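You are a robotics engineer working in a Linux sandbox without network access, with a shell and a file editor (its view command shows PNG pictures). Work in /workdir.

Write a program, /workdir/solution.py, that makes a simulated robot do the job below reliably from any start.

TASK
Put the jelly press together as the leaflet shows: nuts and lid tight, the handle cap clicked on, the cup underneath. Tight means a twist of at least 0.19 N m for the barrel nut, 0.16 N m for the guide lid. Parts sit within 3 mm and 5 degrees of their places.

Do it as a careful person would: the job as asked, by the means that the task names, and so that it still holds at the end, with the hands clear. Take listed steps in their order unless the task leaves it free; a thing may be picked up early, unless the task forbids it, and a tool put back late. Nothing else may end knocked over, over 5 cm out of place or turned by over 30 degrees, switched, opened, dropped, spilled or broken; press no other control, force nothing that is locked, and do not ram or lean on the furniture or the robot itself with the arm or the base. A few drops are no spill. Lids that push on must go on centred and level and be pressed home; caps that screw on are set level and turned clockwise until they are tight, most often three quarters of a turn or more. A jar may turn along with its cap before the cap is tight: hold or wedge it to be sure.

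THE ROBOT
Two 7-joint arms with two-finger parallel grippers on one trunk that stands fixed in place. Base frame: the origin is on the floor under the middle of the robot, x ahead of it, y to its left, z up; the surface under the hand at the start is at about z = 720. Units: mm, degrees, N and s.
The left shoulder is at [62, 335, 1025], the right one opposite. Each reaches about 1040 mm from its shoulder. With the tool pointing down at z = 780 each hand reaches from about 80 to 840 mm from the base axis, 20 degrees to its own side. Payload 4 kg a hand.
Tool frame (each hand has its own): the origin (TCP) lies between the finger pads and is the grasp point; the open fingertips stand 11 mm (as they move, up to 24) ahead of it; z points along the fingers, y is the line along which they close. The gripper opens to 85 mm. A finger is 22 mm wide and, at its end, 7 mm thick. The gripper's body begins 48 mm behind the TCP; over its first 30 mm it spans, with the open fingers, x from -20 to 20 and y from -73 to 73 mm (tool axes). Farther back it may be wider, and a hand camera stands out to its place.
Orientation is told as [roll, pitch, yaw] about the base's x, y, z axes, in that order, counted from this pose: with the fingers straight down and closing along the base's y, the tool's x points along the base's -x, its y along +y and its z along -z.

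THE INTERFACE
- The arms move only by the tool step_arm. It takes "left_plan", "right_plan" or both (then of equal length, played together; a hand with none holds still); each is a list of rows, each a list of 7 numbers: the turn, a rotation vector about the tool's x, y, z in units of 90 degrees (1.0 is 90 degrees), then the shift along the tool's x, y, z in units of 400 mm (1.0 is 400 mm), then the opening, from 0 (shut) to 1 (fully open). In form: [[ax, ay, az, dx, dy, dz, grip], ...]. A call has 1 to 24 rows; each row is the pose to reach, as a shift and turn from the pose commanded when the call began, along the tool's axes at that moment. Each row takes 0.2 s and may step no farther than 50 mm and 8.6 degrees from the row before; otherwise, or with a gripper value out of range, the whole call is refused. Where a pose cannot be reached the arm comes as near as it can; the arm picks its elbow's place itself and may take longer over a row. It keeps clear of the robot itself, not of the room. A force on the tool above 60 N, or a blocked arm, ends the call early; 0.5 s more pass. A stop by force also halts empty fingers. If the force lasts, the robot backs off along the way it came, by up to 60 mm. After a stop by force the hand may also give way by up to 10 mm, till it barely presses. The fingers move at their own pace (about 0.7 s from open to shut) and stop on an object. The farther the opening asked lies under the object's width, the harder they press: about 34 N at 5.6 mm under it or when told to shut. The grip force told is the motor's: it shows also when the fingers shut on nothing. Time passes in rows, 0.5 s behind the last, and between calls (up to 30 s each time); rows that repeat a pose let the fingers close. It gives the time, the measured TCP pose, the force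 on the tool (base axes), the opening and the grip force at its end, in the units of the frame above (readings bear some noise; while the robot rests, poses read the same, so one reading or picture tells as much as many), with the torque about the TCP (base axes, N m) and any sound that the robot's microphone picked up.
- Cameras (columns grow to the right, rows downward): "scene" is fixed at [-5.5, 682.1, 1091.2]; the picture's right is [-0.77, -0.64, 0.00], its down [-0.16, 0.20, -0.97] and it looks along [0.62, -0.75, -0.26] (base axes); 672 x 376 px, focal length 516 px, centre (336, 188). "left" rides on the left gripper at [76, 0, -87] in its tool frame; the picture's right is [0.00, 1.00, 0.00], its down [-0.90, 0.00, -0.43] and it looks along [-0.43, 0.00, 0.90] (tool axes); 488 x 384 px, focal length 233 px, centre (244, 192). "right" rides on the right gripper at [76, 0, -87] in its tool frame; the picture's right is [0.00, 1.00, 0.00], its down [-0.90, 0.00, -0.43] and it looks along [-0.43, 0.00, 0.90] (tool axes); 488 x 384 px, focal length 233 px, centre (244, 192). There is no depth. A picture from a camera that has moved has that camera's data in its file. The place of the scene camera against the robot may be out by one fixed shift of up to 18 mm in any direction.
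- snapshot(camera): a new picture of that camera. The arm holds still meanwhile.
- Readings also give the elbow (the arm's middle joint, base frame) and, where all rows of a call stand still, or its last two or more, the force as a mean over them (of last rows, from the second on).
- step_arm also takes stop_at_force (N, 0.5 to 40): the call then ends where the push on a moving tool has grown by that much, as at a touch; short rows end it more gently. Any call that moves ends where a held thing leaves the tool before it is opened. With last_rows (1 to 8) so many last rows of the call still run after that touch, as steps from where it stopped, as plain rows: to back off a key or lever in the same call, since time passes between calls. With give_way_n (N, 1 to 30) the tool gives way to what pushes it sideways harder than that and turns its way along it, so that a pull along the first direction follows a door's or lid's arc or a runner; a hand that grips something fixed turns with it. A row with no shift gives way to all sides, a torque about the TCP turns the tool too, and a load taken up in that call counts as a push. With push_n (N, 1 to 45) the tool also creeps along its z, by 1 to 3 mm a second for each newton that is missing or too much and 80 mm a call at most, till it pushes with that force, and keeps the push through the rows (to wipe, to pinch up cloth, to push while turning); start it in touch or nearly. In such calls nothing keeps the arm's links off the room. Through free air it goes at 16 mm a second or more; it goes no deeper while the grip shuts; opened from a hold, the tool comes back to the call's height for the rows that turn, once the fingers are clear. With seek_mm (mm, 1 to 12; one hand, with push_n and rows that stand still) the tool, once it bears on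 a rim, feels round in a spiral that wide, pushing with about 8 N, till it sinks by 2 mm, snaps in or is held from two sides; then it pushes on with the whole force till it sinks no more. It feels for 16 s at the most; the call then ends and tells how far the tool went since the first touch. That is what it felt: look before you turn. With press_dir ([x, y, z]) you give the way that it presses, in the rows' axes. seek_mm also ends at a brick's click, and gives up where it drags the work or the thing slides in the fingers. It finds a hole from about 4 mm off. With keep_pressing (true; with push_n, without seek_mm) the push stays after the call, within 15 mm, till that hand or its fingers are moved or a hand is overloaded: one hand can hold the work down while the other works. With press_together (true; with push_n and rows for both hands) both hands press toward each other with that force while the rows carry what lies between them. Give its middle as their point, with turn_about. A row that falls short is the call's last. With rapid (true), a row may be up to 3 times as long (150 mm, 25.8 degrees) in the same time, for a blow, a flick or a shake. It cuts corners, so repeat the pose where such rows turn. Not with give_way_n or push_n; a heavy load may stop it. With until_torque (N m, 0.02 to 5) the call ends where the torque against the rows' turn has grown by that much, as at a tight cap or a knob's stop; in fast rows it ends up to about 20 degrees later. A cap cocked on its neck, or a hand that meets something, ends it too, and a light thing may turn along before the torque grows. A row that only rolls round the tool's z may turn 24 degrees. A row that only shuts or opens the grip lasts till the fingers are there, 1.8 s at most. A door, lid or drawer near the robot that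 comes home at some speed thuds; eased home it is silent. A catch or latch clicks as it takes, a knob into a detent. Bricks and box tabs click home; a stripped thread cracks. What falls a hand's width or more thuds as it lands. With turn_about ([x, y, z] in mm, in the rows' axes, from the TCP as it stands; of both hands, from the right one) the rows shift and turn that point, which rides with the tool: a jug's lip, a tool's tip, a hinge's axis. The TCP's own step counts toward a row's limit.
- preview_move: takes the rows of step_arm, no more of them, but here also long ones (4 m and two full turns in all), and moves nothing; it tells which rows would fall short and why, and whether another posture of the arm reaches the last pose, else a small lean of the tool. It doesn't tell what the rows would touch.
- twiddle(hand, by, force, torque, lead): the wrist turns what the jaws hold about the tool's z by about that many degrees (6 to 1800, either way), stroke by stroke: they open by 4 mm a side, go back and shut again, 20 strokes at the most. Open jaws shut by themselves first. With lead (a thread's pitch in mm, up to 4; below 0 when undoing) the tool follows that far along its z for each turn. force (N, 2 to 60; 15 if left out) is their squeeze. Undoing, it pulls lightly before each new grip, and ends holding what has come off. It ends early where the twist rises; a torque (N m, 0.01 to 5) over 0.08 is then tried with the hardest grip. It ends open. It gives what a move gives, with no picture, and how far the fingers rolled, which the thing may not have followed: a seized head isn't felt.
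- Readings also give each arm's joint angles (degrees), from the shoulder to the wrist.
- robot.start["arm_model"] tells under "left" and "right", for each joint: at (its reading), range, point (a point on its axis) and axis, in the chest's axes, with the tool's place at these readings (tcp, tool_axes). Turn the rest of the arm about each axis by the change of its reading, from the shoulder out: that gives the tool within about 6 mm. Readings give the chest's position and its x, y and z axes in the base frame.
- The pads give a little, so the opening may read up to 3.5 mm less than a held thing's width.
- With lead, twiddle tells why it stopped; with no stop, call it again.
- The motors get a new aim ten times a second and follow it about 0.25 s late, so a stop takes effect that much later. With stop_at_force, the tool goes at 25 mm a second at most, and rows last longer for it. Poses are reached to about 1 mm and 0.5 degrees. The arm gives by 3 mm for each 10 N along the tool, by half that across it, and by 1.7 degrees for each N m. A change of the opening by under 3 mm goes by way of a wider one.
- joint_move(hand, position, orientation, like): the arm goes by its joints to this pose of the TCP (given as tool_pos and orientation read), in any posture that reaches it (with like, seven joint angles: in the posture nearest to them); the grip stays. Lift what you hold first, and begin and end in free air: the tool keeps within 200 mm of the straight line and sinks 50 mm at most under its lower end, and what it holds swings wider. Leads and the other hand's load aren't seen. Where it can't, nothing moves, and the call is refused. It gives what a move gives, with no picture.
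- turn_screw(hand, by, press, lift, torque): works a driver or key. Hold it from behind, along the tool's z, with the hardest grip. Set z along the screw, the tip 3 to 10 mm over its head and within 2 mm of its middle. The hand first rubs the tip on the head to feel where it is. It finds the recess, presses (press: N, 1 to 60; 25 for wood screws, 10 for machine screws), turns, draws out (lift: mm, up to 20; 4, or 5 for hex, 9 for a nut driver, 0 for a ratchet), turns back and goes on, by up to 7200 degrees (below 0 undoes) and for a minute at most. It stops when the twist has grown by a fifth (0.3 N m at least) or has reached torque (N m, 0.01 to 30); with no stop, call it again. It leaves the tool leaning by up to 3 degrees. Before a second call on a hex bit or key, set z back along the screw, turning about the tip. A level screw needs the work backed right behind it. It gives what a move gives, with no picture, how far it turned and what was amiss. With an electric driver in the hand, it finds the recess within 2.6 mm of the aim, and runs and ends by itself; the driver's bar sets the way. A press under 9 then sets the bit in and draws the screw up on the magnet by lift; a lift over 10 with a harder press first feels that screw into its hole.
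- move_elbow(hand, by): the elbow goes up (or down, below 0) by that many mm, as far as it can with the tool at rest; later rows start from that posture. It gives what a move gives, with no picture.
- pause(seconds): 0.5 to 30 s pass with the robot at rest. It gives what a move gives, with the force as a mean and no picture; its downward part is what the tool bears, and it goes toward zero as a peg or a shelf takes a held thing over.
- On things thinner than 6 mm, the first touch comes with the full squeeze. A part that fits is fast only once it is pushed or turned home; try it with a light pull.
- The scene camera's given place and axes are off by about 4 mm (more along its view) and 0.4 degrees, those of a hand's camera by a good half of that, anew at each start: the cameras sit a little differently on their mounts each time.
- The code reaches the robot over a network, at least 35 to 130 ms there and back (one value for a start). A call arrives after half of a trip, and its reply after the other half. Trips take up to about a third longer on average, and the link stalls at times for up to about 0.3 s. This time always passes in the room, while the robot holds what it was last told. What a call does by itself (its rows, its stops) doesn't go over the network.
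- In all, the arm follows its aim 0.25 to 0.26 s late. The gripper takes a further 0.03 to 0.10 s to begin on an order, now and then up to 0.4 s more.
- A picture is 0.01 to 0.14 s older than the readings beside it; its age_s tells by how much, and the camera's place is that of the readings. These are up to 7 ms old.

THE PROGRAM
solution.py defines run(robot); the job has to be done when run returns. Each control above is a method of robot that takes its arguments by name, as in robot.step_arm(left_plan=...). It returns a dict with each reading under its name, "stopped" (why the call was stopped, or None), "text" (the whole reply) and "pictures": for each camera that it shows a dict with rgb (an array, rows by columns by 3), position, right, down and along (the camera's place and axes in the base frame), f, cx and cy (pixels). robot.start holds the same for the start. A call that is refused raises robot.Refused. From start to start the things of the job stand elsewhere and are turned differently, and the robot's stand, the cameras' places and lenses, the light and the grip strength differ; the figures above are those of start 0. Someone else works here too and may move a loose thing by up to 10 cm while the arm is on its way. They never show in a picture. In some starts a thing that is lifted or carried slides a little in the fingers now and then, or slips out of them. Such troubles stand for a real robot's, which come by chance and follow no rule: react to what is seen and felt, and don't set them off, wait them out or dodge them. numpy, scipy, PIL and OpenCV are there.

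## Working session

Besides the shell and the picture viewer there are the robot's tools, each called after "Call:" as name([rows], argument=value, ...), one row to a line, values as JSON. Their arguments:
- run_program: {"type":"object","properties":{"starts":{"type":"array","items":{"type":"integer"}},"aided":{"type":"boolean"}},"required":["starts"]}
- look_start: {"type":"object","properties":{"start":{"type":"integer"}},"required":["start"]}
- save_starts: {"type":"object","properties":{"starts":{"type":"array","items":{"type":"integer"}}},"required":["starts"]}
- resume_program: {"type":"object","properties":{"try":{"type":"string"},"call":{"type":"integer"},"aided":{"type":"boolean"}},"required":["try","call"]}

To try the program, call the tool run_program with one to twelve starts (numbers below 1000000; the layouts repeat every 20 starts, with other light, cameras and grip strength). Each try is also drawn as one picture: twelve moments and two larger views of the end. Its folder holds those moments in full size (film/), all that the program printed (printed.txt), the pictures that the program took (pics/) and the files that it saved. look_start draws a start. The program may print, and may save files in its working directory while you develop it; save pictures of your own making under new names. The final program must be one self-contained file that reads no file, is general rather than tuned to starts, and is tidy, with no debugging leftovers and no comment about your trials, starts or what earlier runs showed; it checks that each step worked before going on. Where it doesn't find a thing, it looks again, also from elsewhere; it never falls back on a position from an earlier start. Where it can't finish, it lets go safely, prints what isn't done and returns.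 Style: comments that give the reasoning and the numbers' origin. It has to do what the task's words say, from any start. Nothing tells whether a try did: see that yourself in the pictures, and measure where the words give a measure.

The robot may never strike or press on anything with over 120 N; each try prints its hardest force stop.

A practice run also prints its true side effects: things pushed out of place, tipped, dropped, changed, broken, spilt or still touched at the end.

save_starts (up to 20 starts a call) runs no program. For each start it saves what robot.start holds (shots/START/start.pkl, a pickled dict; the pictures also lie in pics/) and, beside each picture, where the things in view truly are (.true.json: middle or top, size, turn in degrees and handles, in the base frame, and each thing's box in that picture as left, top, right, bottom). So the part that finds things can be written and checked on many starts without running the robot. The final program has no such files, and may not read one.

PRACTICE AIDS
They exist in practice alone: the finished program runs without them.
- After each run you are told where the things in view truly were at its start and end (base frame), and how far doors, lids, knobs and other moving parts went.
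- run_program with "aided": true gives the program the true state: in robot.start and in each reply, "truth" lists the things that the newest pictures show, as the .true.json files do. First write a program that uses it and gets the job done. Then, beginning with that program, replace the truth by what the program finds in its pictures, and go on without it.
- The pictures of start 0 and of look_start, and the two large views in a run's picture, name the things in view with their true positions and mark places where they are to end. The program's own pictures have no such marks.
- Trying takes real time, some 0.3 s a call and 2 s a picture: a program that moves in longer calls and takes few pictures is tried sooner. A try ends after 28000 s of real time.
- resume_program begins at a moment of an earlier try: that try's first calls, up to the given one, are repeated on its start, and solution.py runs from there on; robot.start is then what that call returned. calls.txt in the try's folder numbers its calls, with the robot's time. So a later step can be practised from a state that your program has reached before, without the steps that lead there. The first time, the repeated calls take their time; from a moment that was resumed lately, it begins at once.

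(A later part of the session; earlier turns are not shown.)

```bash
cd /workdir && sed -n 1,260p src/h_job.py
```

```text
# ---------------------------------------------------------------- planning how to move a part

SET_DOWN = 10.0     # a way onto the table ends this high, since a part may have sunk in the fingers


class Plan:
    def __init__(self, arm, part, hold, way, cost):
        self.arm, self.part, self.hold, self.cost = arm, part, hold, cost
        self.in_hand = hold.tool.inv()      # the part's pose in the tool frame
        self.way = way                      # its poses from above its place to where it is lowered
        self.trail = []                     # those that it has passed, by which the hand can get out again

    def tool(self, pose):
        """The tool's pose that puts the part at this one."""
        return pose @ self.in_hand.inv()

    @property
    def held(self):
        return Thing(self.part.kind, self.arm.pose @ self.in_hand)

    @property
    def in_fingers(self):
        return self.arm.opening < 1 and abs(self.arm.width - self.hold.width) < 2.7

    def body(self):
        return np.vstack([hand_points(self.hold.width), self.in_hand.out(self.part.shape.points)])


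class Planner(Scene):
    """An offer is a list of holds on a part together with the ways that it may be brought in them."""

    def __init__(self, robot):
        super().__init__(robot)
        self.failed = []        # arms and grasps that went wrong: others are preferred to their like

    def options(self, part, offers):
        """All plans among the offers that the arms reach, the best first."""
        maps = [Heights(room, self.things(part)) for room in (self.room, self.likely_room)]
        for heights in maps:        # the holds themselves keep the fingers off what the part rests on
            heights.grid[heights.grid < part.pose.out(part.shape.points)[:, 2].min()] = 0
        top = part.pose.out(part.shape.points[::4])
        top = self.stand.pose.into(top[top[:, 2] > part.middle[2]])
        options = []
        for holds, ways in filter(all, offers):
            grasps = [part.pose @ hold.tool for hold in holds]
            hand = hand_points(holds[0].opening)
            sure, likely = (heights.clearance(grasps, hand) for heights in maps)
            for hold, grasp, room, likely_room in zip(holds, grasps, sure, likely):
                arms = [arm for arm in self.arms if room >= 2 and arm.reaches(grasp)]
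                if not arms or grasp.out(hand)[:, 2].min() < TABLE_Z + 1:
                    continue
                # Room round the hand counts most, then sight of the part, an easy posture and a short way.
                hidden = self.stand.shape.hides(top, self.stand.pose.into(grasp.out(CAMERA_AT))).mean()
                cost = hold.cost + 40 / room + (14 - likely_room) / 7 + 5 * hidden
                for arm, way in itertools.product(arms, ways):
                    tools = [grasp] + [pose @ hold.tool for pose in way]
                    if all(map(arm.reaches, tools)):
                        tried = sum(3 for other, pose in self.failed
                                    if other is arm and norm(pose.p - grasp.p) < 30 and pose.angle_to(grasp) < 40)
                        rolling = np.abs(np.diff([arm.roll] + [arm.roll_at(tool) for tool in tools])).sum() / 300
                        length = (norm(arm.aim.p - grasp.p) + norm(grasp.p - tools[1].p)) / 600 + norm(way[-1].p - way[0].p) / 40
                        options.append(Plan(arm, part, hold, way, cost + tried + max(map(arm.strain, tools)) + rolling + length))
        return sorted(options, key=lambda plan: plan.cost)

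    def carrying_way(self, plan, start, heights=None):
        """Low, so that a part that slips doesn't fall far, but over any part whose place isn't known."""
        heights = heights or Heights(self.likely_room, self.things(plan.part))
        unknown = self.missing()
        if plan.part not in self.loose:
            unknown.remove(plan.part.kind)
        floor = 20 + max([0] + [SHAPES[kind].high[2] for kind in unknown])
        return plan.arm.route(start, plan.tool(plan.way[0]), plan.body(), heights, floor, low=True)

    def plan(self, part, offers, onto_table=False):
        """The best option whose whole way is in reach, or None. The robot is asked twice at most about a hold and arm."""
        heights, asked = Heights(self.likely_room, self.things(part)), []
        for plan in self.options(part, offers)[:1500]:
            arm, grasp, opening = plan.arm, plan.tool(part.pose), plan.hold.opening
            if asked.count((arm, plan.hold)) == 2:
                continue
            if onto_table and heights.clearance([plan.tool(plan.way[0].raised(-SET_DOWN))], hand_points(opening)) < 10:
                continue
            legs = [[grasp] + self.carrying_way(plan, grasp, heights), [plan.tool(pose) for pose in plan.way]]
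            if all(map(arm.reaches, legs[0])):
                asked.append((arm, plan.hold))
                if arm.reaches(self.way_to(arm, grasp, opening)[-1]):
                    self.use(arm)
                    if arm.previews(self.way_to(arm, grasp, opening), *legs):
                        return plan
            if len(asked) == 40:
                break
        return None

    def spare_ways(self, part, R):
        """Ways onto the roomiest spots between where the things stood at first, which are surely on the table."""
        heights = Heights(self.likely_room, self.things(part))
        inside = np.zeros(heights.grid.shape, np.uint8)
        cv2.fillConvexPoly(inside, cv2.convexHull(heights.cells(self.first_spots).astype(np.int32)), 1)
        room = cv2.distanceTransform(np.uint8(heights.grid == 0), cv2.DIST_L2, 5) * inside
        places = []
        for _ in range(6):
            row, column = np.unravel_index(np.argmax(room), room.shape)
            cv2.circle(room, (int(column), int(row)), 20, 0, -1)
            spot = Heights.CORNER + Heights.CELL * np.array([column, row])
            places += [resting(part.kind, about('z', yaw) @ R, *spot) for yaw in range(0, 360, 30)]
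        return [[pose.raised(SET_DOWN)] for pose, room in zip(places, heights.clearance(places, part.shape.points)) if room > 12]

    def offers(self, part, step):
        """An upright part goes to its place; a fallen one is first turned and set down on the table."""
        if not part.fallen:
            return [(upright_holds(part.kind), step.ways(self.stand.pose))]
        return [(holds, self.spare_ways(part, R)) for holds, R in table_holds(part)]

    def plan_room(self, part, offers):
        """A plan to move a part that no hand can take on from where it is, or else the neighbour in its way."""
        fewer = [(holds, ways[::1 + len(ways) // 5]) for holds, ways in offers[:2]]

        def cost_after(moved, way):
            stood, moved.pose = moved.pose, way[0].raised(-SET_DOWN)
            options = self.options(part, fewer)
            moved.pose = stood
            return options[0].cost if options else math.inf

        # A move only helps if it opens an option that is better than those which the robot has just turned down.
        to_beat = min([plan.cost for plan in self.options(part, fewer)], default=math.inf) - 1
        for moved in sorted(self.loose, key=lambda other: (other is not part, other.gap(part.pose.out(part.shape.points)).min()))[:4]:
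            lists, (R, *_) = zip(*table_holds(moved, turned=False))
            ways = sorted(((cost_after(moved, way), way) for way in self.spare_ways(moved, R)), key=lambda pair: pair[0])
            for count in (12, len(ways)):
                plan = self.plan(moved, [(holds, [way for cost, way in ways[:count] if cost < to_beat]) for holds in lists], True)
                if plan:
                    note('aside', moved.kind, plan.arm.side, plan.way[0].p.round(), round(plan.way[0].yaw))  #D
                    return plan
        raise Trouble(f'no arm can bring the {part.kind} to its place')


# ---------------------------------------------------------------- handling a part

class Handler(Planner):
    def __init__(self, robot):
        super().__init__(robot)
        self.under_way = None       # the plan that is being carried out

    def pick(self, plan):
        """Looks from above and again with the fingers round the part, then shuts them."""
        arm, part = plan.arm, plan.part
        note(part.kind, arm.side, 'at', part.pose.p.round(), 'yaw', round(plan.tool(part.pose).yaw), 'to', round(plan.tool(plan.way[0]).yaw), 'pitch', round(math.degrees(math.asin(plan.tool(part.pose).R[2, 0]))), arm.reading('joint angles'))  #D
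        self.under_way = plan
        self.travel(arm, plan.tool(part.pose), plan.hold.opening)
        self.still_there(part, self.look(arm), 8)
        grasp = plan.tool(part.pose)
        check(arm.move(grasp.at_height(arm.aim.p[2])) or arm.move(grasp, 10, stop_at_force=5), f'reaching for the {part.kind}')
        arm.settle(grasp)
        view = self.look(arm)
        self.still_there(part, view, 4)
        plan.in_hand.p[::2] = arm.pose.into(part.pose.p)[::2]       # sideways, the pads centre it
        arm.grip(0)
        note('  grip', arm.width, arm.reading('grasp_force'), plan.in_hand.p.round(1))  #D
        self.check_loose([view], but=part)
        self.loose.remove(part)
        if not plan.in_fingers:
            raise Trouble(f'the fingers read {arm.width:.0f} mm on the {part.kind}')

    def carry(self, plan):
        check(plan.arm.follow(self.carrying_way(plan, plan.arm.aim)), f'carrying the {plan.part.kind}')
        if not plan.in_fingers:
            raise Trouble(f'the {plan.part.kind} has left the fingers')

    def check_hold(self, plan):
        """Between flat pads a part can sink and tilt by its weight, and a round one can roll; a picture tells."""
        arm, kind = plan.arm, plan.part.kind
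        view, held = self.look(arm), plan.held
        across = arm.pose.R[:, 1]
        axes = np.array([np.cross(across, held.pose.R[:, 2]), across, held.pose.R[:, 2]]).T
        reaches, turn = (8, 6, 4, 3, 2, 1.5), 3 if kind == 'barrel' else 0
        if turn:
            fit(held, [view], freedom=(0, 0, 0, 0, 0, turn), axes=axes, reaches=reaches)
        slid = Thing(kind, held.pose)
        fit(slid, [view], freedom=(0, 0, 6, 0, 4, turn), axes=axes, reaches=reaches)
        note('  hold', round(match(held, [view]), 2), round(match(slid, [view]), 2), 'shift', ((slid.pose.p - held.pose.p) @ axes).round(1), 'turn', (Rot.from_matrix(slid.pose.R @ held.pose.R.T).as_rotvec(degrees=True) @ axes).round(1), 'true', off_truth(held), 'slid', off_truth(slid))  #D
        # The fit itself is good to about 1.5 mm, and a part does not rise in the fingers.
        if match(slid, [view]) > match(held, [view]) + 0.08 and slid.middle[2] < held.middle[2] - 1:
            held = slid
        plan.in_hand = arm.pose.inv() @ held.pose
        return view

    def approach(self, plan):
        arm, doing = plan.arm, f'bringing the {plan.part.kind} to its place'
        check(arm.move(plan.tool(plan.way[0]).at_height(arm.aim.p[2])), doing)
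        for pose in plan.way:
            check(arm.move(plan.tool(pose), 4, stop_at_force=4), doing)
            arm.settle(plan.tool(pose))
            plan.trail.append(pose)

    def lower(self, plan, depth):
        """Lowers the part at 10 mm a second until it touches; tells how far above the depth it then is."""
        stopped = plan.arm.move(plan.tool(plan.way[-1].at_height(depth - 2)), 2, stop_at_force=4)
        short = plan.held.pose.p[2] - depth
        note('  lowered', plan.part.kind, 'short', round(short, 1), 'xy', (plan.held.pose.p - plan.way[-1].p)[:2].round(1), plan.arm.reading('wrist_force'), (stopped or '')[:70])  #D
        if not plan.in_fingers:
            raise Trouble(f'the {plan.part.kind} has left the fingers')
        return short

    def release(self, plan):
        """Opens, rises off the part and goes back out the way it came."""
        arm = plan.arm
        arm.grip(plan.hold.opening)
        self.under_way = None
        check(arm.move(arm.aim.raised(24), 8), 'letting go')
        if len(plan.way) > 1 and plan.trail:
            check(arm.move(plan.tool(plan.trail[0]).at_height(arm.aim.p[2]), 20), 'letting go')

    def set_down(self, plan):
        """Sets the held part on the table at the end of its way."""
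        self.carry(plan)
        self.approach(plan)
        place = plan.way[-1].raised(-SET_DOWN)
        self.lower(plan, place.p[2])
        plan.part.pose = place
        self.loose.append(plan.part)
        self.release(plan)

    def let_go(self):
        """After a trouble: a part that is still held goes back to where it was taken from."""
        plan, self.under_way = self.under_way, None
        if plan is None:
            if self.busy and self.busy.opening < 1:
                self.busy.grip(min(FULL_OPEN, self.busy.width + 10))
            return
        self.failed.append((plan.arm, plan.tool(plan.part.pose)))
        self.doubt = blend(plan.held.pose, plan.part.pose, 0.4).p       # a loss is noticed some way after it
        if plan.arm.opening < 1 and plan.arm.width > 3 and not plan.in_fingers:
            # Still held, but by another of its widths, so it has slid by up to a pad's length.
            plan.in_hand = plan.arm.pose.inv() @ plan.held.pose.raised(-38)
            plan.hold = Hold(plan.in_hand.inv(), plan.arm.width)
        if plan.in_fingers:
            try:
                for pose in reversed(plan.trail):
                    check(plan.arm.move(plan.tool(pose), 8), f'drawing the {plan.part.kind} back')
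                plan.way, plan.trail = [plan.part.pose.raised(SET_DOWN)], []
                return self.set_down(plan)
            except Trouble as trouble:
                print(trouble)
        if plan.in_fingers:
            plan.arm.move(plan.arm.aim.at_height(TABLE_Z), 4, stop_at_force=3)
        if plan.arm.opening < 1:
            self.release(plan)


# ---------------------------------------------------------------- the job

class Job(Handler):
    def __init__(self, robot):
        super().__init__(robot)
        self.done = 0           # how many of the steps are finished
        self.turns = 0.0        # how far the part of the present step has been screwed down

    def seated(self, step, views, but=None):
```

```bash
cd /workdir && sed -n 260,520p src/h_job.py; cat src/x_inject.py src/z_debug.py
```

```text
    def seated(self, step, views, but=None):
        """The step's part if the views show it in its place, else None. Only the cup has play, along its rails."""
        others, play = self.things(but), 3 if step.kind == 'cup' else 0.3
        guesses = [Thing(step.kind, step.place(self.stand.pose, height) @ upright(0, 0, 0, yaw))
                   for height in {step.seat, step.rests or step.seat} for yaw in range(0, 180, 15 if step.kind == 'bar' else 180)]
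        for guess in guesses:
            fit(guess, views, others, (0.3, play, 0.3, 0, 0, 10), self.stand.pose.R, reaches=(4, 2.5, 1.5))
        seen = max(guesses, key=lambda guess: match(guess, views, others))
        note('  seated', step.kind, round(match(seen, views, others), 2), 'like', round(self.palette.likeness(seen, views, others), 2), self.stand.pose.into(seen.pose.p).round(1), round(wrap(seen.pose.yaw - self.stand.pose.yaw), 1), off_truth(seen))  #D
        # The empty barrel's edges can pass for the basket's, so that has to show its colour too.
        if match(seen, views, others) > 0.3 and (step.kind != 'basket' or self.palette.likeness(seen, views, others) > 0.3):
            return seen
        return None

    def take_stock(self):
        """Looks round where a part went missing, then round the stand, then farther out, where a round part may roll."""
        spot, self.doubt = self.doubt, None
        if self.surveyed and spot is not None:
            self.sort_out(self.look_round(self.arm_for(spot), spot, 3), spot, 200)
        if not self.surveyed or self.missing():
            self.sort_out(self.survey(), self.stand.pose.p, 380)
        for bearing in (90, -90, 140, -140, 45, -45):
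            if self.missing():
                spot = self.stand.pose.p + about('z', bearing) @ (320, 0, 0)
                self.sort_out(self.look_round(self.arm_for(spot), spot, 3), spot, 250)

    def sort_out(self, views, centre, half):
        """Finds the missing parts; the one for the present step may have dropped right into its place."""
        step = STEPS[self.done]
        self.check_loose(views)
        if len(self.built) == self.done and step.kind in self.missing():
            self.built += filter(None, [self.seated(step, views)])
        known = len(self.loose)
        self.find_again(views, centre, half)
        for part in self.loose[known:]:
            if part in self.loose:
                self.look_close(part)

    def insert(self, plan, step):
        arm, kind = plan.arm, step.kind
        view, stood = self.check_hold(plan), self.stand.pose
        if kind != 'cup':       # which is held too far out for the stand to be in sight
            self.check_stand([view], [plan.held])
            plan.way = [self.stand.pose @ stood.inv() @ pose for pose in plan.way]
        self.approach(plan)
        depth = TABLE_Z + (step.rests or step.seat)
        if kind == 'basket':
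            tips = plan.in_hand.into(hand_points(plan.hold.width))[:, 2].min()
            depth = max(depth, TABLE_Z + step.entry + 3 - tips)
        # A part that is caught stands 7.5 mm too high or more. One that is only wedged goes in when the hand
        # pushes and gives way sideways; one that is on a rim has to feel for its hole.
        self.lower(plan, depth)
        for how in ({'give_way_n': 1}, {'seek_mm': 4}, {'give_way_n': 1}, None):
            short = plan.held.pose.p[2] - depth
            if short < 5:
                break
            if how is None:
                raise Trouble(f'the {kind} stays {short:.0f} mm above its seat')
            arm.press(7, **how)
            note('  pushed', round(plan.held.pose.p[2] - depth, 1))  #D
        if kind == 'cup':
            self.slide_home(plan)
            self.lower(plan, depth)

    def slide_home(self, plan):
        """Slides the cup back between the rails, just off the base, until it touches the stop. The arm gives
        about 2 mm by then, so a touch before that is the base's friction and calls for more lift."""
        arm, back = plan.arm, self.stand.pose.R[:, 1]
        for lift in (2.5, 1.5):
            arm.move(arm.pose.raised(lift))
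            arm.move(arm.aim.shifted((5 - self.stand.pose.into(plan.held.pose.p)[1]) * back), 0.6, stop_at_force=2.5)
            note('  home', self.stand.pose.into(plan.held.pose.p).round(1), arm.reading('wrist_force'))  #D
            if self.stand.pose.into(plan.held.pose.p)[1] > 0.5:
                break
        plan.way[-1] = plan.held.pose.shifted(-1.0 * back)

    def put(self, step):
        """Brings the step's part from the table to its place and looks that it is there."""
        for _ in range(7):
            parts = [part for part in self.loose if part.kind == step.kind]
            if not parts:
                raise Trouble(f'the {step.kind} cannot be found')
            part = min(parts, key=lambda part: norm(part.pose.p - step.place(self.stand.pose).p))
            offers = self.offers(part, step)
            plan = self.plan(part, offers, part.fallen)
            if plan and not part.fallen:
                break
            plan = plan or self.plan_room(part, offers)
            fallen = plan.part.fallen
            self.pick(plan)
            self.set_down(plan)
            if fallen:
                self.look_close(plan.part)
        else:
            raise Trouble(f'no arm can bring the {part.kind} to its place')
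        self.pick(plan)
        self.carry(plan)
        self.link.heard, self.turns = '', 0.0
        self.insert(plan, step)
        self.built.append(Thing(step.kind, step.place(self.stand.pose, step.rests)))
        self.release(plan)
        self.travel(plan.arm, plan.arm.aim.raised(30), plan.hold.opening)
        if not self.seated(step, [self.look(plan.arm)], but=self.built[-1]):
            self.doubt = self.built.pop().pose.p
            raise Trouble(f'the {step.kind} does not show in its place')

    def come_over(self, spot, opening):
        """Brings an empty hand above a spot on the press; gives the arm, and its upright pose at a height there."""
        arm = self.arm_for(spot)
        self.use(arm)

        def over(height):
            return tool_pose((*spot[:2], TABLE_Z + height), arm.aim.yaw)

        self.travel(arm, over(0).at_height(spot[2]), opening)
        return arm, over

    def screw(self, step):
        """Runs the part down its thread in strokes of the wrist and tightens it to 0.3 N m."""
        grip, needed = GRIPS[step.kind], (step.rests - step.seat) / step.thread
        opening = grip.width + 10
        # The nut's knurl stays between the pads all the way down; over the lid the palm keeps 2 mm off the rod.
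        lowest = step.seat + 29.5 if step.kind == 'nut' else 160.6
        arm, over = self.come_over(step.place(self.stand.pose).p, opening)
        for _ in range(round(2 * needed) + 4):
            if arm.roll > -60:
                check(arm.spin(-min(300, arm.roll + 160), 0), 'turning back')
            stroke = min(300, 175 - arm.roll)
            start = over(lowest + step.thread * stroke / 360)
            check(arm.move(start.at_height(arm.aim.p[2])) or arm.move(start, 4, stop_at_force=5), f'taking the {step.kind} again')
            arm.settle(start)
            arm.grip(0)
            if abs(arm.width - grip.width) > 3:
                raise Trouble(f'the fingers read {arm.width:.0f} mm on the {step.kind}')
            yaw = arm.pose.yaw
            roll = arm.roll  #D
            stopped = arm.spin(stroke, step.thread, until_torque=0.08)
            self.turns += (stroke - (stroke - yaw + arm.pose.yaw + 20) % 360 + 20) / 360
            note('  stroke', round(stroke), round(roll), round(arm.roll), round(self.turns, 2), arm.width, arm.reading('wrist_force'), (stopped or '')[:70], self.link.last.get(arm.side + " joints allow a turn about the tool's z of"))  #D
            tight = stopped and 'torque asked' in arm.twiddle(60, step.thread, torque=0.3)
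            if tight and self.turns < needed - 0.4:
                # Tight too soon, so it sits askew on its thread: it is undone and let settle.
                arm.twiddle(-360 * (self.turns + 0.4), -step.thread)
                tight, self.turns = False, 0.0
            arm.grip(opening)
            if tight:
                return
        raise Trouble(f'the {step.kind} is not tight on its seat after {self.turns:.1f} turns')

    def click(self, step):
        """Presses the cap with the shut fingertips, a little harder each time, until it is heard to take."""
        arm, over = self.come_over(step.place(self.stand.pose).p, 0)
        touch = step.rests + SHAPES['cap'].high[2] + tips_ahead(0)
        check(arm.move(over(touch + 4), 4, stop_at_force=4), 'coming down on the cap')
        arm.settle(over(touch + 4))
        arm.move(over(touch - 2), 1, stop_at_force=3)
        note('  touch', round(arm.pose.p[2] - TABLE_Z - touch, 1))  #D
        for force in (15, 22, 30):
            arm.press(force)
            if 'snap' in self.link.heard or 'click' in self.link.heard:
                return check(arm.move(arm.aim.raised(20), 8), 'letting go')
        raise Trouble('the cap did not click')

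    def adjust(self, seen, place):
        """Takes the bar beside the cap, or the cup by its handle, and moves it the last bit to its place."""
        grip = GRIPS[seen.kind]
        holds = [(x, 0, yaw, 0) for x in (28, -28) for yaw in grip.yaws] if seen.kind == 'bar' else [(*grip.spots[0], 90, -22)]
        grasps = [seen.pose @ grip.tool((x, y), yaw, pitch) for x, y, yaw, pitch in holds]
        options = [(arm, grasp) for arm in self.arms for grasp in grasps if arm.reaches(grasp)]
        if not options:
            raise Trouble(f'no arm can set the {seen.kind} straight')
        arm, grasp = min(options, key=lambda option: option[0].strain(option[1]) + abs(option[0].roll_at(option[1])) / 180)
        self.use(arm)
        self.travel(arm, grasp, grip.width + 13)
        check(arm.move(grasp, 4, stop_at_force=4), f'reaching for the {seen.kind}')
        arm.settle(grasp)
        arm.grip(0)
        held, rows = seen.pose.inv() @ arm.aim, 4 + round(seen.pose.angle_to(place) / 3)
        arm.play([blend(seen.pose, place, (row + 1) / rows) @ held for row in range(rows)], stop_at_force=6)
        arm.grip(grip.width + 13)
        check(arm.move(arm.aim.raised(24), 8), 'letting go')

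    def inspect(self):
        """Looks at the finished press from all sides; the barrel and what is in it hardly show any more. The bar can
        turn on its rod and the cup slide between its rails, so these are held to two thirds of the task's limits."""
        if not self.surveyed:
            self.survey()
        views = self.look_round(self.arm_for(self.stand.pose.p), self.stand.pose.p)
        self.check_stand(views)
        for step, thing in zip(STEPS, self.built):
            if step.kind not in ('barrel', 'basket', 'plunger'):
                seen = self.seated(step, views, but=thing)
                if not seen:
                    raise Trouble(f'the {step.kind} does not show in its place')
                off = thing.pose.inv() @ seen.pose
                skew = wrap(2 * off.yaw) / 2
                if step.kind in ('bar', 'cup') and (abs(skew) > 3.3 or off.p[1] < -2):
                    self.adjust(seen, Pose(thing.pose.p, about('z', -skew) @ seen.pose.R).at_height(seen.pose.p[2]))
                    return False
        return True

    def go_on(self):
        """Does what is next; tells whether the job is finished."""
        if self.done == len(STEPS):
            return self.inspect()
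        step = STEPS[self.done]
        if not self.surveyed or self.doubt is not None or self.missing():
            self.take_stock()
        if len(self.built) == self.done:
            self.put(step)
        if step.thread:
            self.screw(step)
        if step.kind == 'cap':
            self.click(step)
        self.built[-1].pose = step.place(self.stand.pose)
        self.done += 1
        return False

    def work(self):
        """Each step has six tries; after a trouble the hand lets go safely and the robot looks again."""
        tries = 0
        while tries < 6:
            done = self.done
            try:
                self.let_go()
                if self.go_on():
                    return True
            except Trouble as trouble:
                print(trouble)
                note('TROUBLE', trouble, [(a.side, a.pose.p, a.width) for a in self.arms])  #D
            tries = tries + 1 if self.done == done else 0
            self.surveyed &= tries != 3
        return False


def run(robot):
    job = Job(robot)
    begin(job)  #D
    try:
        finished = job.work()
    finally:
        finish(job)  #D
    for clear in (job.let_go, lambda: job.park(job.arms[0]), lambda: job.park(job.arms[1])):
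        try:
            clear()
        except Trouble as trouble:
            print(trouble)
    left = [step.kind for step in STEPS[job.done:]] + ['the last check']
    print('The press is put together.' if finished else 'Not done: ' + ', '.join(left))


# dev only: drops parts on purpose on the way, to try the recovery
def drop_on_way(job, plan, dice, lowest=30):
    arm = plan.arm
    route = job.carrying_way(plan, arm.aim)
    poses = [arm.within_reach(pose, REACH[1] + 5) for pose in arm.path(arm.aim, route[0], 22)] + route[1:]
    fine, at = [], arm.aim
    for pose in poses:
        n = max(1, math.ceil(max(norm(pose.p - at.p) / 48, at.angle_to(pose) / 8.4)))
        fine += [blend(at, pose, (k + 1) / n) for k in range(n)]; at = pose
    high = [k for k, pose in enumerate(fine) if (pose @ plan.in_hand).p[2] > TABLE_Z + lowest] or [len(fine) - 1]
    k = min(int(dice.choice(high)) - 1, len(fine) - 1); k = max(k, 0)
    first = max(0, k - 12)
    if first: arm.play(fine[:first])
    rest = (fine[k:k + 4] + [fine[-1]] * 4)[:4]
    rows = arm.rows(fine[first:k], 0) + arm.rows(rest, min(85, plan.hold.width + 8))
    reply = job.link.call('step_arm', **{arm.side + '_plan': rows})
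    arm.aim = arm.pose; arm.opening = min(85, plan.hold.width + 8)
    arm.grip(0)
    note('DROP', plan.part.kind, k, 'of', len(fine), 'from', job.stand.pose.into((fine[min(k + 1, len(fine) - 1)] @ plan.in_hand).p).round())


_carry, _init, _slide = Job.carry, Job.__init__, Job.slide_home
def init(self, robot):
    _init(self, robot)
    s = robot.start
    self.dice = np.random.default_rng(int(abs(s['left_tool_pos'][0] * 10 + s['right_wrist_force'][0] * 1000 + s['left_wrist_force'][1] * 100)) + SEED)
    self.drops = {0: 1 + (self.dice.random() < .5), 3: 2, 4: 2, 6: 2, 5: self.dice.random() < .4, 8: self.dice.random() < .4, 1: self.dice.random() < .2, 7: self.dice.random() < .2}
    self.short = self.dice.random() < 0.5
def carry(self, plan):
    if self.drops.get(self.done) and plan.part.kind == STEPS[self.done].kind and plan.way[0].p[2] > TABLE_Z + 20 and not plan.part.fallen:
        self.drops[self.done] -= 1; drop_on_way(self, plan, self.dice); self.reset = True
        raise Trouble('dropped')
    _carry(self, plan)
def slide_home(self, plan):
    if self.short: note('NO SLIDE')
    else: _slide(self, plan)
_sort = Job.sort_out
class Floor(Exception): pass
def sort_out(self, *a):
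    _sort(self, *a)
    if any(t['centre'][2] < 600 for k, v in DEV['truth'].items() if k in KIND for t in v): note('FLOOR'); raise Floor
_work = Job.work
def work(self):
    try: return _work(self)
    except Floor: print('floor'); return False
Job.carry, Job.__init__, Job.slide_home, Job.sort_out, Job.work = carry, init, slide_home, sort_out, work
SEED = 1


# dev only
import pickle, traceback, re
DEV = {'truth': {}, 'views': [], 'log': None}
KIND = {'press stand': 'stand', 'catch cup': 'cup', 'press barrel': 'barrel', 'pierced basket': 'basket', 'plunger': 'plunger', 'handle bar': 'bar', 'barrel nut': 'nut', 'guide lid': 'lid', 'handle cap': 'cap'}
def begin(job):
    DEV['job'] = job; DEV['log'] = open('log.txt', 'w', buffering=1); np.set_printoptions(suppress=True, linewidth=250)
def note(*a):
    if DEV['log']: print('%5.0f' % DEV['job'].link.last['time'], *a, file=DEV['log'])
def keep(job, arm, reply):
    T = reply.get('truth') or []
    for k in set(t['name'] for t in T):
        new = [t for t in T if t['name'] == k]
        old = [t for t in DEV['truth'].get(k, []) if all(norm(np.subtract(t['centre'], n['centre'])) > 8 for n in new)]
        DEV['truth'][k] = new + (old[:3] if k == 'barrel nut' else [])
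    DEV['views'].append(dict(side=arm.side, p=arm.pose.p, R=arm.pose.R, width=arm.width, camera_at=arm.camera_at, mount=arm.mount.copy(), truth=T, time=job.link.last['time'],
                             things=[(t.kind, t.pose.p, t.pose.R) for t in job.things()]))
    note('   pic', len(DEV['views']) - 1)
def off_truth(thing):
    T = [t for k, v in DEV['truth'].items() if KIND.get(k) == thing.kind for t in v]
    if not T: return ''
    own = {'stand': (0, 10, 59.5), 'cup': (0, -26.7, 21), 'barrel': (0, 0, 30), 'nut': (0, 0, 8), 'basket': (0, 0, 33.5), 'plunger': (0, 0, 64.5), 'lid': (0, 0, 16), 'bar': (0, 0, 7), 'cap': (0, 0, 8)}[thing.kind]
    c = thing.pose.out(own); t = min(T, key=lambda t: norm(c - t['centre']))
    r = REPEATS.get(thing.kind)
    return 'err%s' % (c - t['centre']).round(1) + (' yaw%.1f' % ((thing.pose.yaw - t['yaw'] + r / 2) % r - r / 2) if r else '') + (' tilt%s' % t['tilt'] if t['tilt'] else '')
def finish(job):
    note('END', len(job.built), traceback.format_exc() if sys.exc_info()[0] else '')
    pickle.dump(DEV['views'], open('views.pkl', 'wb'))
import sys
```

```bash
cd /workdir && cat src/d_vision.py
```

```text
# ---------------------------------------------------------------- seeing

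def sample(image, uv, how=cv2.INTER_LINEAR):
    uv = np.nan_to_num(uv).clip(-1e4, 1e4).astype(np.float32)
    if uv.ndim == 2:
        return sample(image, uv[:, None], how)[:, 0]
    return cv2.remap(image, uv[..., 0], uv[..., 1], how, borderMode=cv2.BORDER_CONSTANT)


def edge_field(lab, blur=0.7):
    """Each pixel's edge as a vector at twice its angle, nearing length 1 for a clear edge whatever its
    contrast or sign. Grain is about 1 unit of Lab a pixel, so edges count from 2 on."""
    smooth = cv2.GaussianBlur(lab, (0, 0), blur)
    gx, gy = (cv2.Scharr(smooth, cv2.CV_32F, *d, scale=1 / 32) for d in ((1, 0), (0, 1)))
    xx, yy, xy = (gx * gx).sum(2), (gy * gy).sum(2), (gx * gy).sum(2)
    return np.dstack([xx - yy, 2 * xy]) / (xx + yy + 2.0 ** 2)[..., None]


def doubled(normals):
    x, y = normals.T
    return np.c_[x * x - y * y, 2 * x * y]


class View:
    """One picture of a hand's camera."""

    def __init__(self, picture, arm):
        self.arm, self.tool, self.rgb = arm, arm.pose, np.ascontiguousarray(picture['rgb'], np.uint8)
        axes = np.array([picture['right'], picture['down'], picture['along']], float).T
        # The camera's place is taken from the tool's reading, since the moves are measured by that too.
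        self.given = Pose(self.tool.out(arm.camera_at), Rot.from_matrix(axes).as_matrix())
        self.f, self.centre = picture['f'], np.array([picture['cx'], picture['cy']]) - 0.5
        self.lab = cv2.cvtColor(self.rgb.astype(np.float32) / 255, cv2.COLOR_RGB2Lab) * np.float32([1, 0.7, 0.7])
        self.field = edge_field(self.lab)
        # What the hand covers, with 5 pixels to spare for the camera's error on its mount.
        covered = np.zeros(self.rgb.shape[:2], np.uint8)
        for corners in finger_pieces(arm.width):
            uv = self.project(self.tool.out(corners))
            cv2.fillConvexPoly(covered, cv2.convexHull(uv.round().astype(np.int32)), 1)
        covered[[0, -1]] = covered[:, [0, -1]] = 1
        self.free = np.float32(1 - cv2.dilate(covered, np.ones((9, 9), np.uint8)))

    def camera(self):
        mount = self.arm.mount
        return self.given @ Pose(mount[:3], Rot.from_rotvec(mount[3:], degrees=True).as_matrix())

    def project(self, points, camera=None):
        q = (camera or self.camera()).into(points)
        return self.centre + self.f * q[..., :2] / np.maximum(q[..., 2:], 1.0)

    def rays(self, uv):
        rays = np.c_[(uv - self.centre) / self.f, np.ones(len(uv))] @ self.camera().R.T
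        return rays / np.linalg.norm(rays, axis=1)[:, None]

    def outline(self, thing, others=()):
        """The thing's edge points in sight: in its own frame, in the picture, and their normals there."""
        camera = self.camera()
        if sample(self.free, self.project(thing.pose.out(thing.shape.points[::7]), camera)).max() < 1:
            return np.zeros((0, 3)), np.zeros((0, 2)), np.zeros((0, 2))
        own, directions = thing.shape.outline(thing.pose.into(camera.p))
        points = thing.pose.out(own)
        uv = self.project(points, camera)
        along = self.project(thing.pose.out(own + 0.1 * directions), camera) - uv
        length = np.linalg.norm(along, axis=1)
        seen = (sample(self.free, uv) > 0.99) & (length > 0.01)
        for other in others:
            if other is not thing and seen.any():
                seen[seen] = ~other.shape.hides(other.pose.into(points[seen]), other.pose.into(camera.p))
        return own[seen], uv[seen], along[seen, ::-1] * [-1, 1] / length[seen, None]

    def colours(self, thing, others=()):
        """What the picture shows where the thing should be in sight."""
        camera, points = self.camera(), thing.pose.out(thing.shape.core)
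        uv = self.project(points, camera)
        seen = sample(self.free, uv) > 0.99
        for other in others:
            if other is not thing and seen.any():
                seen[seen] = ~other.shape.hides(other.pose.into(points[seen]), other.pose.into(camera.p))
        return sample(self.lab, uv)[seen]

    def find_edges(self, uv, normals, reach):
        """Looks along each normal for the strongest edge nearby; gives how far off it is and how strong."""
        steps = np.arange(-reach - 1, reach + 1.01, 0.25)
        lines = uv[:, None] + normals[:, None] * steps[:, None]
        sideways = normals[:, None, ::-1] * [-1, 1]
        profile = sum(sample(self.lab, lines + k * sideways, cv2.INTER_CUBIC) for k in (-1, 0, 1)) / 3
        slope = np.linalg.norm(profile[:, 4:] - profile[:, :-4], axis=2)
        before, here, after, steps = slope[:, :-2], slope[:, 1:-1], slope[:, 2:], steps[3:-3]
        peaks = np.where((here >= after) & (here > before), here, 0)
        at = np.arange(len(uv)), np.argmax(peaks * np.exp(-0.5 * (steps / (0.6 * reach)) ** 2), axis=1)
        bend = np.minimum(before[at] - 2 * here[at] + after[at], -1e-6)
        return steps[at[1]] + 0.25 * np.clip(0.5 * (before[at] - after[at]) / bend, -1, 1), peaks[at]


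def match(thing, views, others=()):
    """How well the pictures show the thing where it is thought to be: about 0.6 if they do, 0 to 0.2 if not."""
    total = count = 0
    for view in views:
        _, uv, normals = view.outline(thing, others)
        if len(uv):
            total += float((sample(view.field, uv) * doubled(normals)).sum())
            count += len(uv)
    return total / (count + 10)


def pierced_end_down(basket, views):
    """The basket's outline is the same from either end, but its floor is full of edges (0.5 or more) where the far
    half of its mouth shows a smooth wall (0.2 or less). Above 0 if that fits the pose, below 0 if it is reversed."""
    disc, votes = basket.shape.core[np.linalg.norm(basket.shape.core[:, :2], axis=1) < 15, :2], [0.0]
    for view, (z, outward) in itertools.product(views, ((basket.shape.low[2], -1), (basket.shape.high[2], 1))):
        eye = basket.pose.into(view.camera().p) - z * UP
        far = disc[disc @ eye[:2] < 0]
        uv = view.project(basket.pose.out(np.c_[far, np.full(len(far), z)]))
        if outward * eye[2] > 0.5 * norm(eye) and sample(view.free, uv).min() > 0.99:
            votes.append(outward * (0.35 - np.linalg.norm(sample(view.field, uv), axis=1).mean()))
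    note('    votes', np.round(votes[1:], 2), basket.pose.R[:, 2].round(1))  #D
    return float(np.mean(votes))


class Palette:
    """For each kind of part, how much more a colour speaks for it than for anything else in the first pictures."""
    BIN, COUNT = np.array([5.0, 1.5, 1.5]), (21, 64, 64)

    def __init__(self, views, things):
        everything = self.spread([view.lab[view.free > 0][::5] for view in views])
        self.share, self.usual = {}, {}
        for kind in {thing.kind for thing in things}:
            own = self.spread([view.colours(thing, things) for view in views for thing in things if thing.kind == kind])
            self.share[kind] = own / (own + everything + 1e-6)
            self.usual[kind] = (own * self.share[kind]).sum()       # low for steel, which mirrors its surroundings

    def bins(self, lab):
        return tuple(np.moveaxis(np.clip(lab / self.BIN + [0, 32, 32], 0, np.array(self.COUNT) - 1).astype(int), -1, 0))

    def spread(self, samples):
        counts = np.zeros(self.COUNT)
        np.add.at(counts, self.bins(np.vstack(samples)), 1)
        return gaussian_filter(counts / max(1, counts.sum()), 1, mode='nearest')

    def likeness(self, thing, views, others=()):
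        """Near 1 if the pictures have the thing's colours where it is thought to be, near 0 if not."""
        if thing.kind not in self.share:
            return 1.0
        shares = self.share[thing.kind][self.bins(np.vstack([view.colours(thing, others) for view in views]))]
        return min(1.0, shares.sum() / (len(shares) + 10) / self.usual[thing.kind])

    def near(self, kind, view):
        """How well each pixel, or one beside it, goes with the kind."""
        if kind not in self.share:
            return view.free
        shares = np.float32(self.share[kind][self.bins(view.lab)])
        return cv2.dilate(cv2.blur(shares, (3, 3)), np.ones((7, 7), np.uint8))


ON_TABLE = (30, 30, 0, 0, 0, 30)         # how far a fit may shift (mm) and turn (degrees) a thing that stands
MOUNT_ERROR = (1.5, 1.5, 3.0, 0.2, 0.2, 0.2)    # the task's figures for the hands' cameras


def fit(thing, views, others=(), freedom=ON_TABLE, axes=np.eye(3), reaches=(4, 3, 2, 1.5, 1.5), calibrate=()):
    """Moves the thing along and about the axes until its edges lie on the pictures' edges (robust least
    squares). The cameras of the arms in calibrate are moved on their mounts along with it."""
    start = thing.pose
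    pivot = start.out(thing.shape.middle * [0, 0, 1])
    spread = np.concatenate([freedom, *[MOUNT_ERROR for _ in calibrate]]).astype(float)
    free = np.flatnonzero(spread)
    x = np.concatenate([np.zeros(6), *[arm.mount for arm in calibrate]])

    def place(x):
        turn = Rot.from_rotvec(axes @ x[3:6], degrees=True).as_matrix()
        thing.pose = Pose(pivot + turn @ (start.p - pivot) + axes @ x[:3], turn @ start.R)
        for k, arm in enumerate(calibrate, 1):
            arm.mount = x[6 * k:6 * k + 6].copy()

    def errors(x, found):
        place(x)
        return np.concatenate([((view.project(thing.pose.out(own)) - uv) * normals).sum(1) for view, own, uv, normals in found])

    for reach in reaches:
        found, trust = [], []
        for view in views:
            own, uv, normals = view.outline(thing, others)
            if len(own):
                off, strength = view.find_edges(uv, normals, reach)
                found.append((view, own, uv + normals * off[:, None], normals))
                trust.append(np.clip((strength - 1.5) / 7, 0, 1))
        if not found:
            return
        trust, error = np.concatenate(trust), errors(x, found)
        slopes = np.array([(errors(x + 0.01 * np.eye(len(x))[k], found) - error) / 0.01 for k in free]).T
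        prior, step = 1 / spread[free] ** 2, np.zeros(len(free))
        for _ in range(5):
            weighted = slopes.T * trust / (1 + ((error + slopes @ step) / (0.25 * reach)) ** 2)
            step = -np.linalg.solve(weighted @ slopes + np.diag(prior), weighted @ error + prior * x[free])
        x[free] += step
        place(x)


def any_way_up(kind, spot, level, views, weights, count):
    """The likeliest poses of a part that leans on something within 24 mm of a spot, with its lowest point on the
    level. Its outline is tried in turns about 20 degrees apart, against edges that are blurred to match."""
    shifts = np.array(list(itertools.product(range(-24, 25, 4), range(-24, 25, 4), (0, 4))))
    fields = [cv2.GaussianBlur(view.field * weight[..., None], (0, 0), 1.5) for view, weight in zip(views, weights)]
    moves = [view.project(spot + shifts) - view.project(spot) for view in views]

    def best(turns):
        found = []
        for R in turns:
            thing, total, points = Thing(kind, resting(kind, R, *spot[:2], level)), np.zeros(len(shifts)), 10
            for view, field, move in zip(views, fields, moves):
                _, uv, normals = view.outline(thing)
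                if len(uv):
                    total += np.tensordot(sample(field, uv + move[:, None]), doubled(normals), 2)
                    points += len(uv)
            found.append((total.max() / points, Thing(kind, thing.pose.shifted(shifts[np.argmax(total)]))))
        return [thing for _, thing in sorted(found, key=lambda pair: -pair[0])[:count]]

    guesses = best(Rot.random(300, 0).as_matrix())
    if kind in REPEATS:     # with its axis about right, it is turned round that, and end over end
        rolls = [about('x', roll) for roll in range(0, 180, 8)] if kind == 'bar' else \
            [about('x', over) @ about('z', yaw) for over in (0, 180) for yaw in range(0, REPEATS[kind], 15)]
        guesses = best(guess.pose.R @ roll for guess in guesses for roll in rolls)
    return guesses


class Overhead:
    """Pictures laid onto level planes over a piece of the table. Edges that truly lie at a plane's height
    fall on each other there from all views, so a rim of known size and height stands out."""
    CELL = 2.0

    def __init__(self, views, table, centre, half, behind=(), weights=None):
        self.views, self.table, self.behind, self.fields = views, table, behind, {}
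        self.weights = weights or [view.free for view in views]
        across = np.arange(-half, half + 1, self.CELL)
        self.xy = np.dstack(np.meshgrid(centre[0] + across, centre[1] + across))

    def layers(self, height):
        """Each view laid onto the plane, with where it sees the plane."""
        points = np.dstack([self.xy, np.full(self.xy.shape[:2], self.table + height)])
        for view, weight in zip(self.views, self.weights):
            free = view.free.copy()
            for thing in self.behind:
                for solid in thing.shape.solids:
                    uv = view.project(thing.pose.out(Shape.edges(solid, None)[0]))
                    cv2.fillConvexPoly(free, cv2.convexHull(uv.round().astype(np.int32)), 0)
            uv = view.project(points)
            yield sample(view.lab, uv), cv2.erode(sample(free, uv), np.ones((3, 3), np.uint8)), sample(weight, uv)

    def field(self, height):
        if height not in self.fields:
            total = count = 0
            for lab, seen, weight in self.layers(height):
                total, count = total + edge_field(lab, 0.5) * (seen * weight)[..., None], count + seen
            self.fields[height] = total / (count + 0.7)[..., None]
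        return self.fields[height]

    def candidates(self, kind, count, lean=0, spin=0):
        """The likeliest places of a thing that rests so, by the level edges that it shows from above."""
        shape, R = SHAPES[kind], about('x', lean) @ about('z', spin)
        rest = resting(kind, R, 0, 0, 0)
        own, directions = shape.outline(rest.into(1e4 * UP))
        points, directions = rest.out(own), directions @ R.T
        level = (np.abs(directions[:, 2]) < 0.7) & (points[:, 2] > 4)
        points, directions = points[level], directions[level]
        heights = 3 * np.round(points[:, 2] / 3)
        size = math.ceil(np.linalg.norm(points[:, :2], axis=1).max() / self.CELL) + 1
        yaws = np.arange(0, 360 if lean % 180 else REPEATS.get(kind, 1), 4 if kind == 'stand' else 6)
        best, best_yaw = np.full(self.xy.shape[:2], -np.inf), np.zeros(self.xy.shape[:2])
        for yaw in yaws:
            score, turn = 0, about('z', yaw)[:2, :2].T
            for height in np.unique(heights):
                u, v = (points[heights == height, :2] @ turn / self.CELL + size).round().astype(int).T
                for channel, weights in enumerate(-doubled(directions[heights == height, :2] @ turn).T):
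                    kernel = np.zeros((2 * size + 1,) * 2, np.float32)
                    np.add.at(kernel, (v, u), weights)
                    score = score + cv2.filter2D(self.field(height)[..., channel], -1, kernel, borderType=cv2.BORDER_CONSTANT)
            best_yaw[score > best] = yaw
            best = np.maximum(best, score)
        found = []
        for _ in range(count):
            at = np.unravel_index(np.argmax(best), best.shape)
            for back in (0, 180)[:1 + (lean == 90)]:        # from above, a lying part looks much the same either way round
                found.append(Thing(kind, resting(kind, about('z', best_yaw[at] + back) @ R, *self.xy[at], self.table)))
            best[np.linalg.norm(self.xy - self.xy[at], axis=2) < 14] = -np.inf
        return found
```

```bash
cd /workdir && ls runs | tail -15; cat tools/lg.py; cat tools/cases.py; cat tools/runviews.py; python3 tools/lg.py 023_start0 | cut -c1-260 | head -70
```

```text
022_start5
022_start7
022_start9
023_start0
023_start1
023_start11
023_start12
023_start13
023_start14
023_start2
023_start3
023_start4
023_start5
023_start7
023_start9
import sys,re
# prints the log without the routine lines
d=sys.argv[1]; a=float(sys.argv[2]) if len(sys.argv)>2 else 0; b=float(sys.argv[3]) if len(sys.argv)>3 else 1e9
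pic=None
for l in open(f'/workdir/runs/{d}/log.txt'):
    m=re.match(r'\s*(\d+) ',l)
    if not m: print(l[:200].rstrip()); continue
    t=float(m.group(1))
    p=re.search(r' pic (\d+)',l)
    if p: pic=p.group(1); continue
    if not a<=t<=b or re.search(r'stroke|twiddle|votes|HEARD|SHORT|  stand|  hold|preview',l) and 'all' not in sys.argv: continue
    l=re.sub(r"\[\('left'.*",'',l); l=re.sub(r'(pitch -?\d+) \[.*',r'\1',l); l=re.sub(r'stopped in row.*: the force.*','stop',l); l=re.sub(r' +',' ',l)
    print(f'p{pic}',l[:190].rstrip())
import sys; sys.path.insert(0,'/workdir/tools')
from runviews import *
def cases(pattern='021_start*'):
    out=[]
    for d in sorted(glob.glob('/workdir/runs/'+pattern)):
        r=Run(d); r.name=d.split('start')[-1]
        for c in pickle.load(open(d+'/cases.pkl','rb')):
            if c['truth'] and c['truth']['centre'][2]>700:
                t=c['truth']; c['run']=r; c['plain']=t['foot_top_z'][0]<722 and (t['tilt']<3 or (c['kind']=='bar' and t['tilt']>177)); c['name']=f"{r.name}{c['kind']}{c['step']}"; out.append(c)
    return out
def crop(v,c,half=55,size=210,ths=(),others=()):
    cam=v.camera(); uv=v.project(np.array(c,float)); r=v.f*half/cam.into(c)[2]; k=size/(2*r)
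    im=cv2.warpAffine((255*(v.rgb/255.)**.7).astype('u1'),np.array([[k,0,size/2-k*uv[0]],[0,k,size/2-k*uv[1]]]),(size,size),flags=cv2.INTER_CUBIC)
    for t in ths:
        for p in (v.outline(t,others)[1]-uv)*k+size/2: cv2.circle(im,(int(round(p[0])),int(round(p[1]))),0 if size<250 else 1,(255,0,255),-1)
    return np.ascontiguousarray(im[::-1,::-1])
NAME={v:k for k,v in KIND.items()}
def injected(pattern):
    """cases from whole runs: the views after a drop"""
    out=[]
    for d in sorted(glob.glob('/workdir/runs/'+pattern)):
        r=Run(d); r.name=d.split('/')[-1].replace('_start','s')[1:]
        for i,l in r.marks('DROP')+r.marks('left the tool'):
            kind=re.search(r'(DROP|carrying the) (\w+)',l).group(2)
            T=[t for j in range(i+1,i+4) for t in r.V[j]['truth'] if t['name']==NAME[kind] and all(S.norm(o.middle-t['centre'])>10 for o in r.things(i+1) if o.kind==kind)]
            if T and T[-1]['centre'][2]>700:
                t=T[-1]; out.append(dict(kind=kind,run=r,truth=t,views=(i+1,i+4,i+8),name=r.name+kind,spot=None,plain=t['foot_top_z'][0]<722 and t['tilt']<3))
    return out
import sys; sys.path.insert(0,'/workdir/tools')
from dev import *
OWN={'stand': (0, 10, 59.5), 'cup': (0, -26.7, 21), 'barrel': (0, 0, 30), 'nut': (0, 0, 8), 'basket': (0, 0, 33.5), 'plunger': (0, 0, 64.5), 'lid': (0, 0, 16), 'bar': (0, 0, 7), 'cap': (0, 0, 8)}
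class Run:
    def __init__(s,d):
        s.d=d if d.startswith('/') else '/workdir/runs/'+d; s.V=pickle.load(open(s.d+'/views.pkl','rb')); s.fs=[f for f in sorted(glob.glob(s.d+'/pics/*.png'),key=lambda f:int(f.split('/')[-1].split('_')[0])) if '/000_' not in f]
        s.log=open(s.d+'/log.txt').read().splitlines()
    def view(s,i):
        r=s.V[i]; a=FakeArm(r['side']); a.mount=r['mount'].copy() if r['mount'].any() else [q for q in s.V if q['side']==r['side']][-1]['mount'].copy(); a.camera_at=r['camera_at']
        return view(s.fs[i],a,r['width'],S.Pose(r['p'],r['R']))
    def things(s,i): return [S.Thing(k,S.Pose(p,R)) for k,p,R in s.V[i]['things']]
    def err(s,i,th):
        T=[t for t in s.V[i]['truth'] if KIND.get(t['name'])==th.kind]
        if not T: return np.full(3,np.nan),None
        c=th.pose.out(OWN[th.kind]); t=min(T,key=lambda t:S.norm(c-t['centre'])); return c-t['centre'],t
    def marks(s,word):
        out=[];i=None
        for l in s.log:
            m=re.search(r' pic (\d+)',l)
            if m: i=int(m.group(1))
            elif word in l: out.append((i,l))
        return out
p3  45 stand [0.66, 0.35, 0.34, 0.36] [490.63709079 66.90762701 720. ] -89.99650583624314
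p11  95 stand 0.69 err[-0.2 -0.2 0.5] yaw-0.0 [array([ 0.64, -0.73, 0.87, 0.09, 0.06, -0.13]), array([-0.02, -0.4 , -0.92, 0.04, 0.04, 0.02])]
p11  95 found basket 0.85 [354. 228. 720.] axis [0. 0. 1.] err[ 0.5 -0.5 0.5] next []
p11  95 found bar 0.79 [345. 103. 720.] axis [0. 0. 1.] err[ 0.2 -0.1 0. ] yaw-0.3 next []
p11  95 found nut 0.79 [287. 45. 720.] axis [0. 0. 1.] err[-0.5 -0.4 0. ] next []
p11  95 found lid 0.79 [565. -86. 720.] axis [0. 0. 1.] err[-0.1 -0.4 0. ] next []
p11  95 found nut 0.77 [634. 39. 720.] axis [0. 0. 1.] err[ 0.2 -0.6 0. ] next []
p11  95 found cup 0.66 [326. -28. 720.] axis [0. 0. 1.] err[0.1 0. 0. ] yaw-0.1 next []
p11  95 found cap 0.65 [605. 112. 720.] axis [0. 0. 1.] err[ 0.3 -0.6 0. ] next []
p11  95 found plunger 0.57 [615. 166. 720.] axis [0. 0. 1.] err[ 0.5 -0.5 0.5] next []
p11  95 found barrel 0.54 [525. 244. 720.] axis [0. 0. 1.] err[0.2 0.2 0. ] yaw0.0 next []
p11  95 barrel left at [525. 244. 720.] yaw 177 to 90 pitch 0
p12  118 sees barrel 0.62 [-0.5 -0.3 0. ] err[-0.3 -0. 0. ] yaw0.0
p13  127 sees barrel 0.51 [ 0.2 -0.1 0. ] err[-0.2 -0.1 0. ] yaw0.2
p13  129 grip 49.0 34.1 [-0. 0. 58.]
p13  133 DROP barrel 6 of 14 from [-88. 17. 137.]
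p13  133 TROUBLE dropped
p16  149 seated barrel 0.06 like 0.24 [ 0.1 -0.2 72. ] 0.1 err[ -27.3 -125.2 77. ] yaw-76.0 tilt90
p16  149 found barrel 0.42 [511. 164. 744.] axis [0.23 0.97 0. ] err[ 0.4 0.5 -0.6] yaw0.8 tilt90 next [(0.39, [-0.2, -1.0, 0.0])]
p20  200 found barrel 0.47 [510. 164. 744.] axis [0.24 0.97 0. ] err[ 0.2 0.5 -0.6] yaw-90.0 tilt90 next [(0.36, [-0.3, -1.0, 0.0])]
p20  200 barrel left at [510. 164. 744.] yaw 76 to 46 pitch 53
p21  238 sees barrel 0.57 [0.1 0.3 0. ] err[ 0.2 0.8 -0.6] yaw-89.9 tilt90
p21  245 TROUBLE reaching for the barrel: stop
p24  259 barrel left at [510. 165. 744.] yaw -104 to 46 pitch -45
p25  265 sees barrel 0.48 [ 0.4 -1.4 0. ] err[-0. -0.5 -0.6] yaw-88.7 tilt90
p25  272 TROUBLE reaching for the barrel: stop
p29  305 stand [0.67, 0.35, 0.34, 0.37] [490.08376426 68.06046683 720. ] -89.93115599236845
p37  356 stand 0.68 err[-0.1 -0.2 0.5] yaw0.1 [array([ 0.4 , 0.01, 0.86, 0.25, 0.08, -0.27]), array([ 0.11, -0.19, -0.66, 0.08, 0.06, -0.14])]
p37  356 barrel left at [510. 163. 744.] yaw 77 to 47 pitch 53
p38  369 sees barrel 0.55 [-0.3 1.2 0. ] err[ 0.5 0.5 -0.6] yaw89.7 tilt90
p38  376 TROUBLE reaching for the barrel: stop
p41  390 barrel left at [510. 164. 744.] yaw -104 to 46 pitch -53
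p42  396 sees barrel 0.39 [ 0.2 -0.8 0. ] err[-0.2 -0.1 -0.6] yaw-88.6 tilt90
p42  402 TROUBLE reaching for the barrel: stop
p45  421 barrel left at [510. 164. 744.] yaw 77 to 47 pitch 53
p46  432 sees barrel 0.55 [-0. 0.7 0. ] err[ 0.3 0.5 -0.6] yaw-89.6 tilt90
p46  438 TROUBLE reaching for the barrel: stop
p46  438 END 0
p46  456 untwisted left [ 439.7 479.5 1080.1] [-20.9 13.1 1.1 85.1 -0.3 81.6 -68.2]
```

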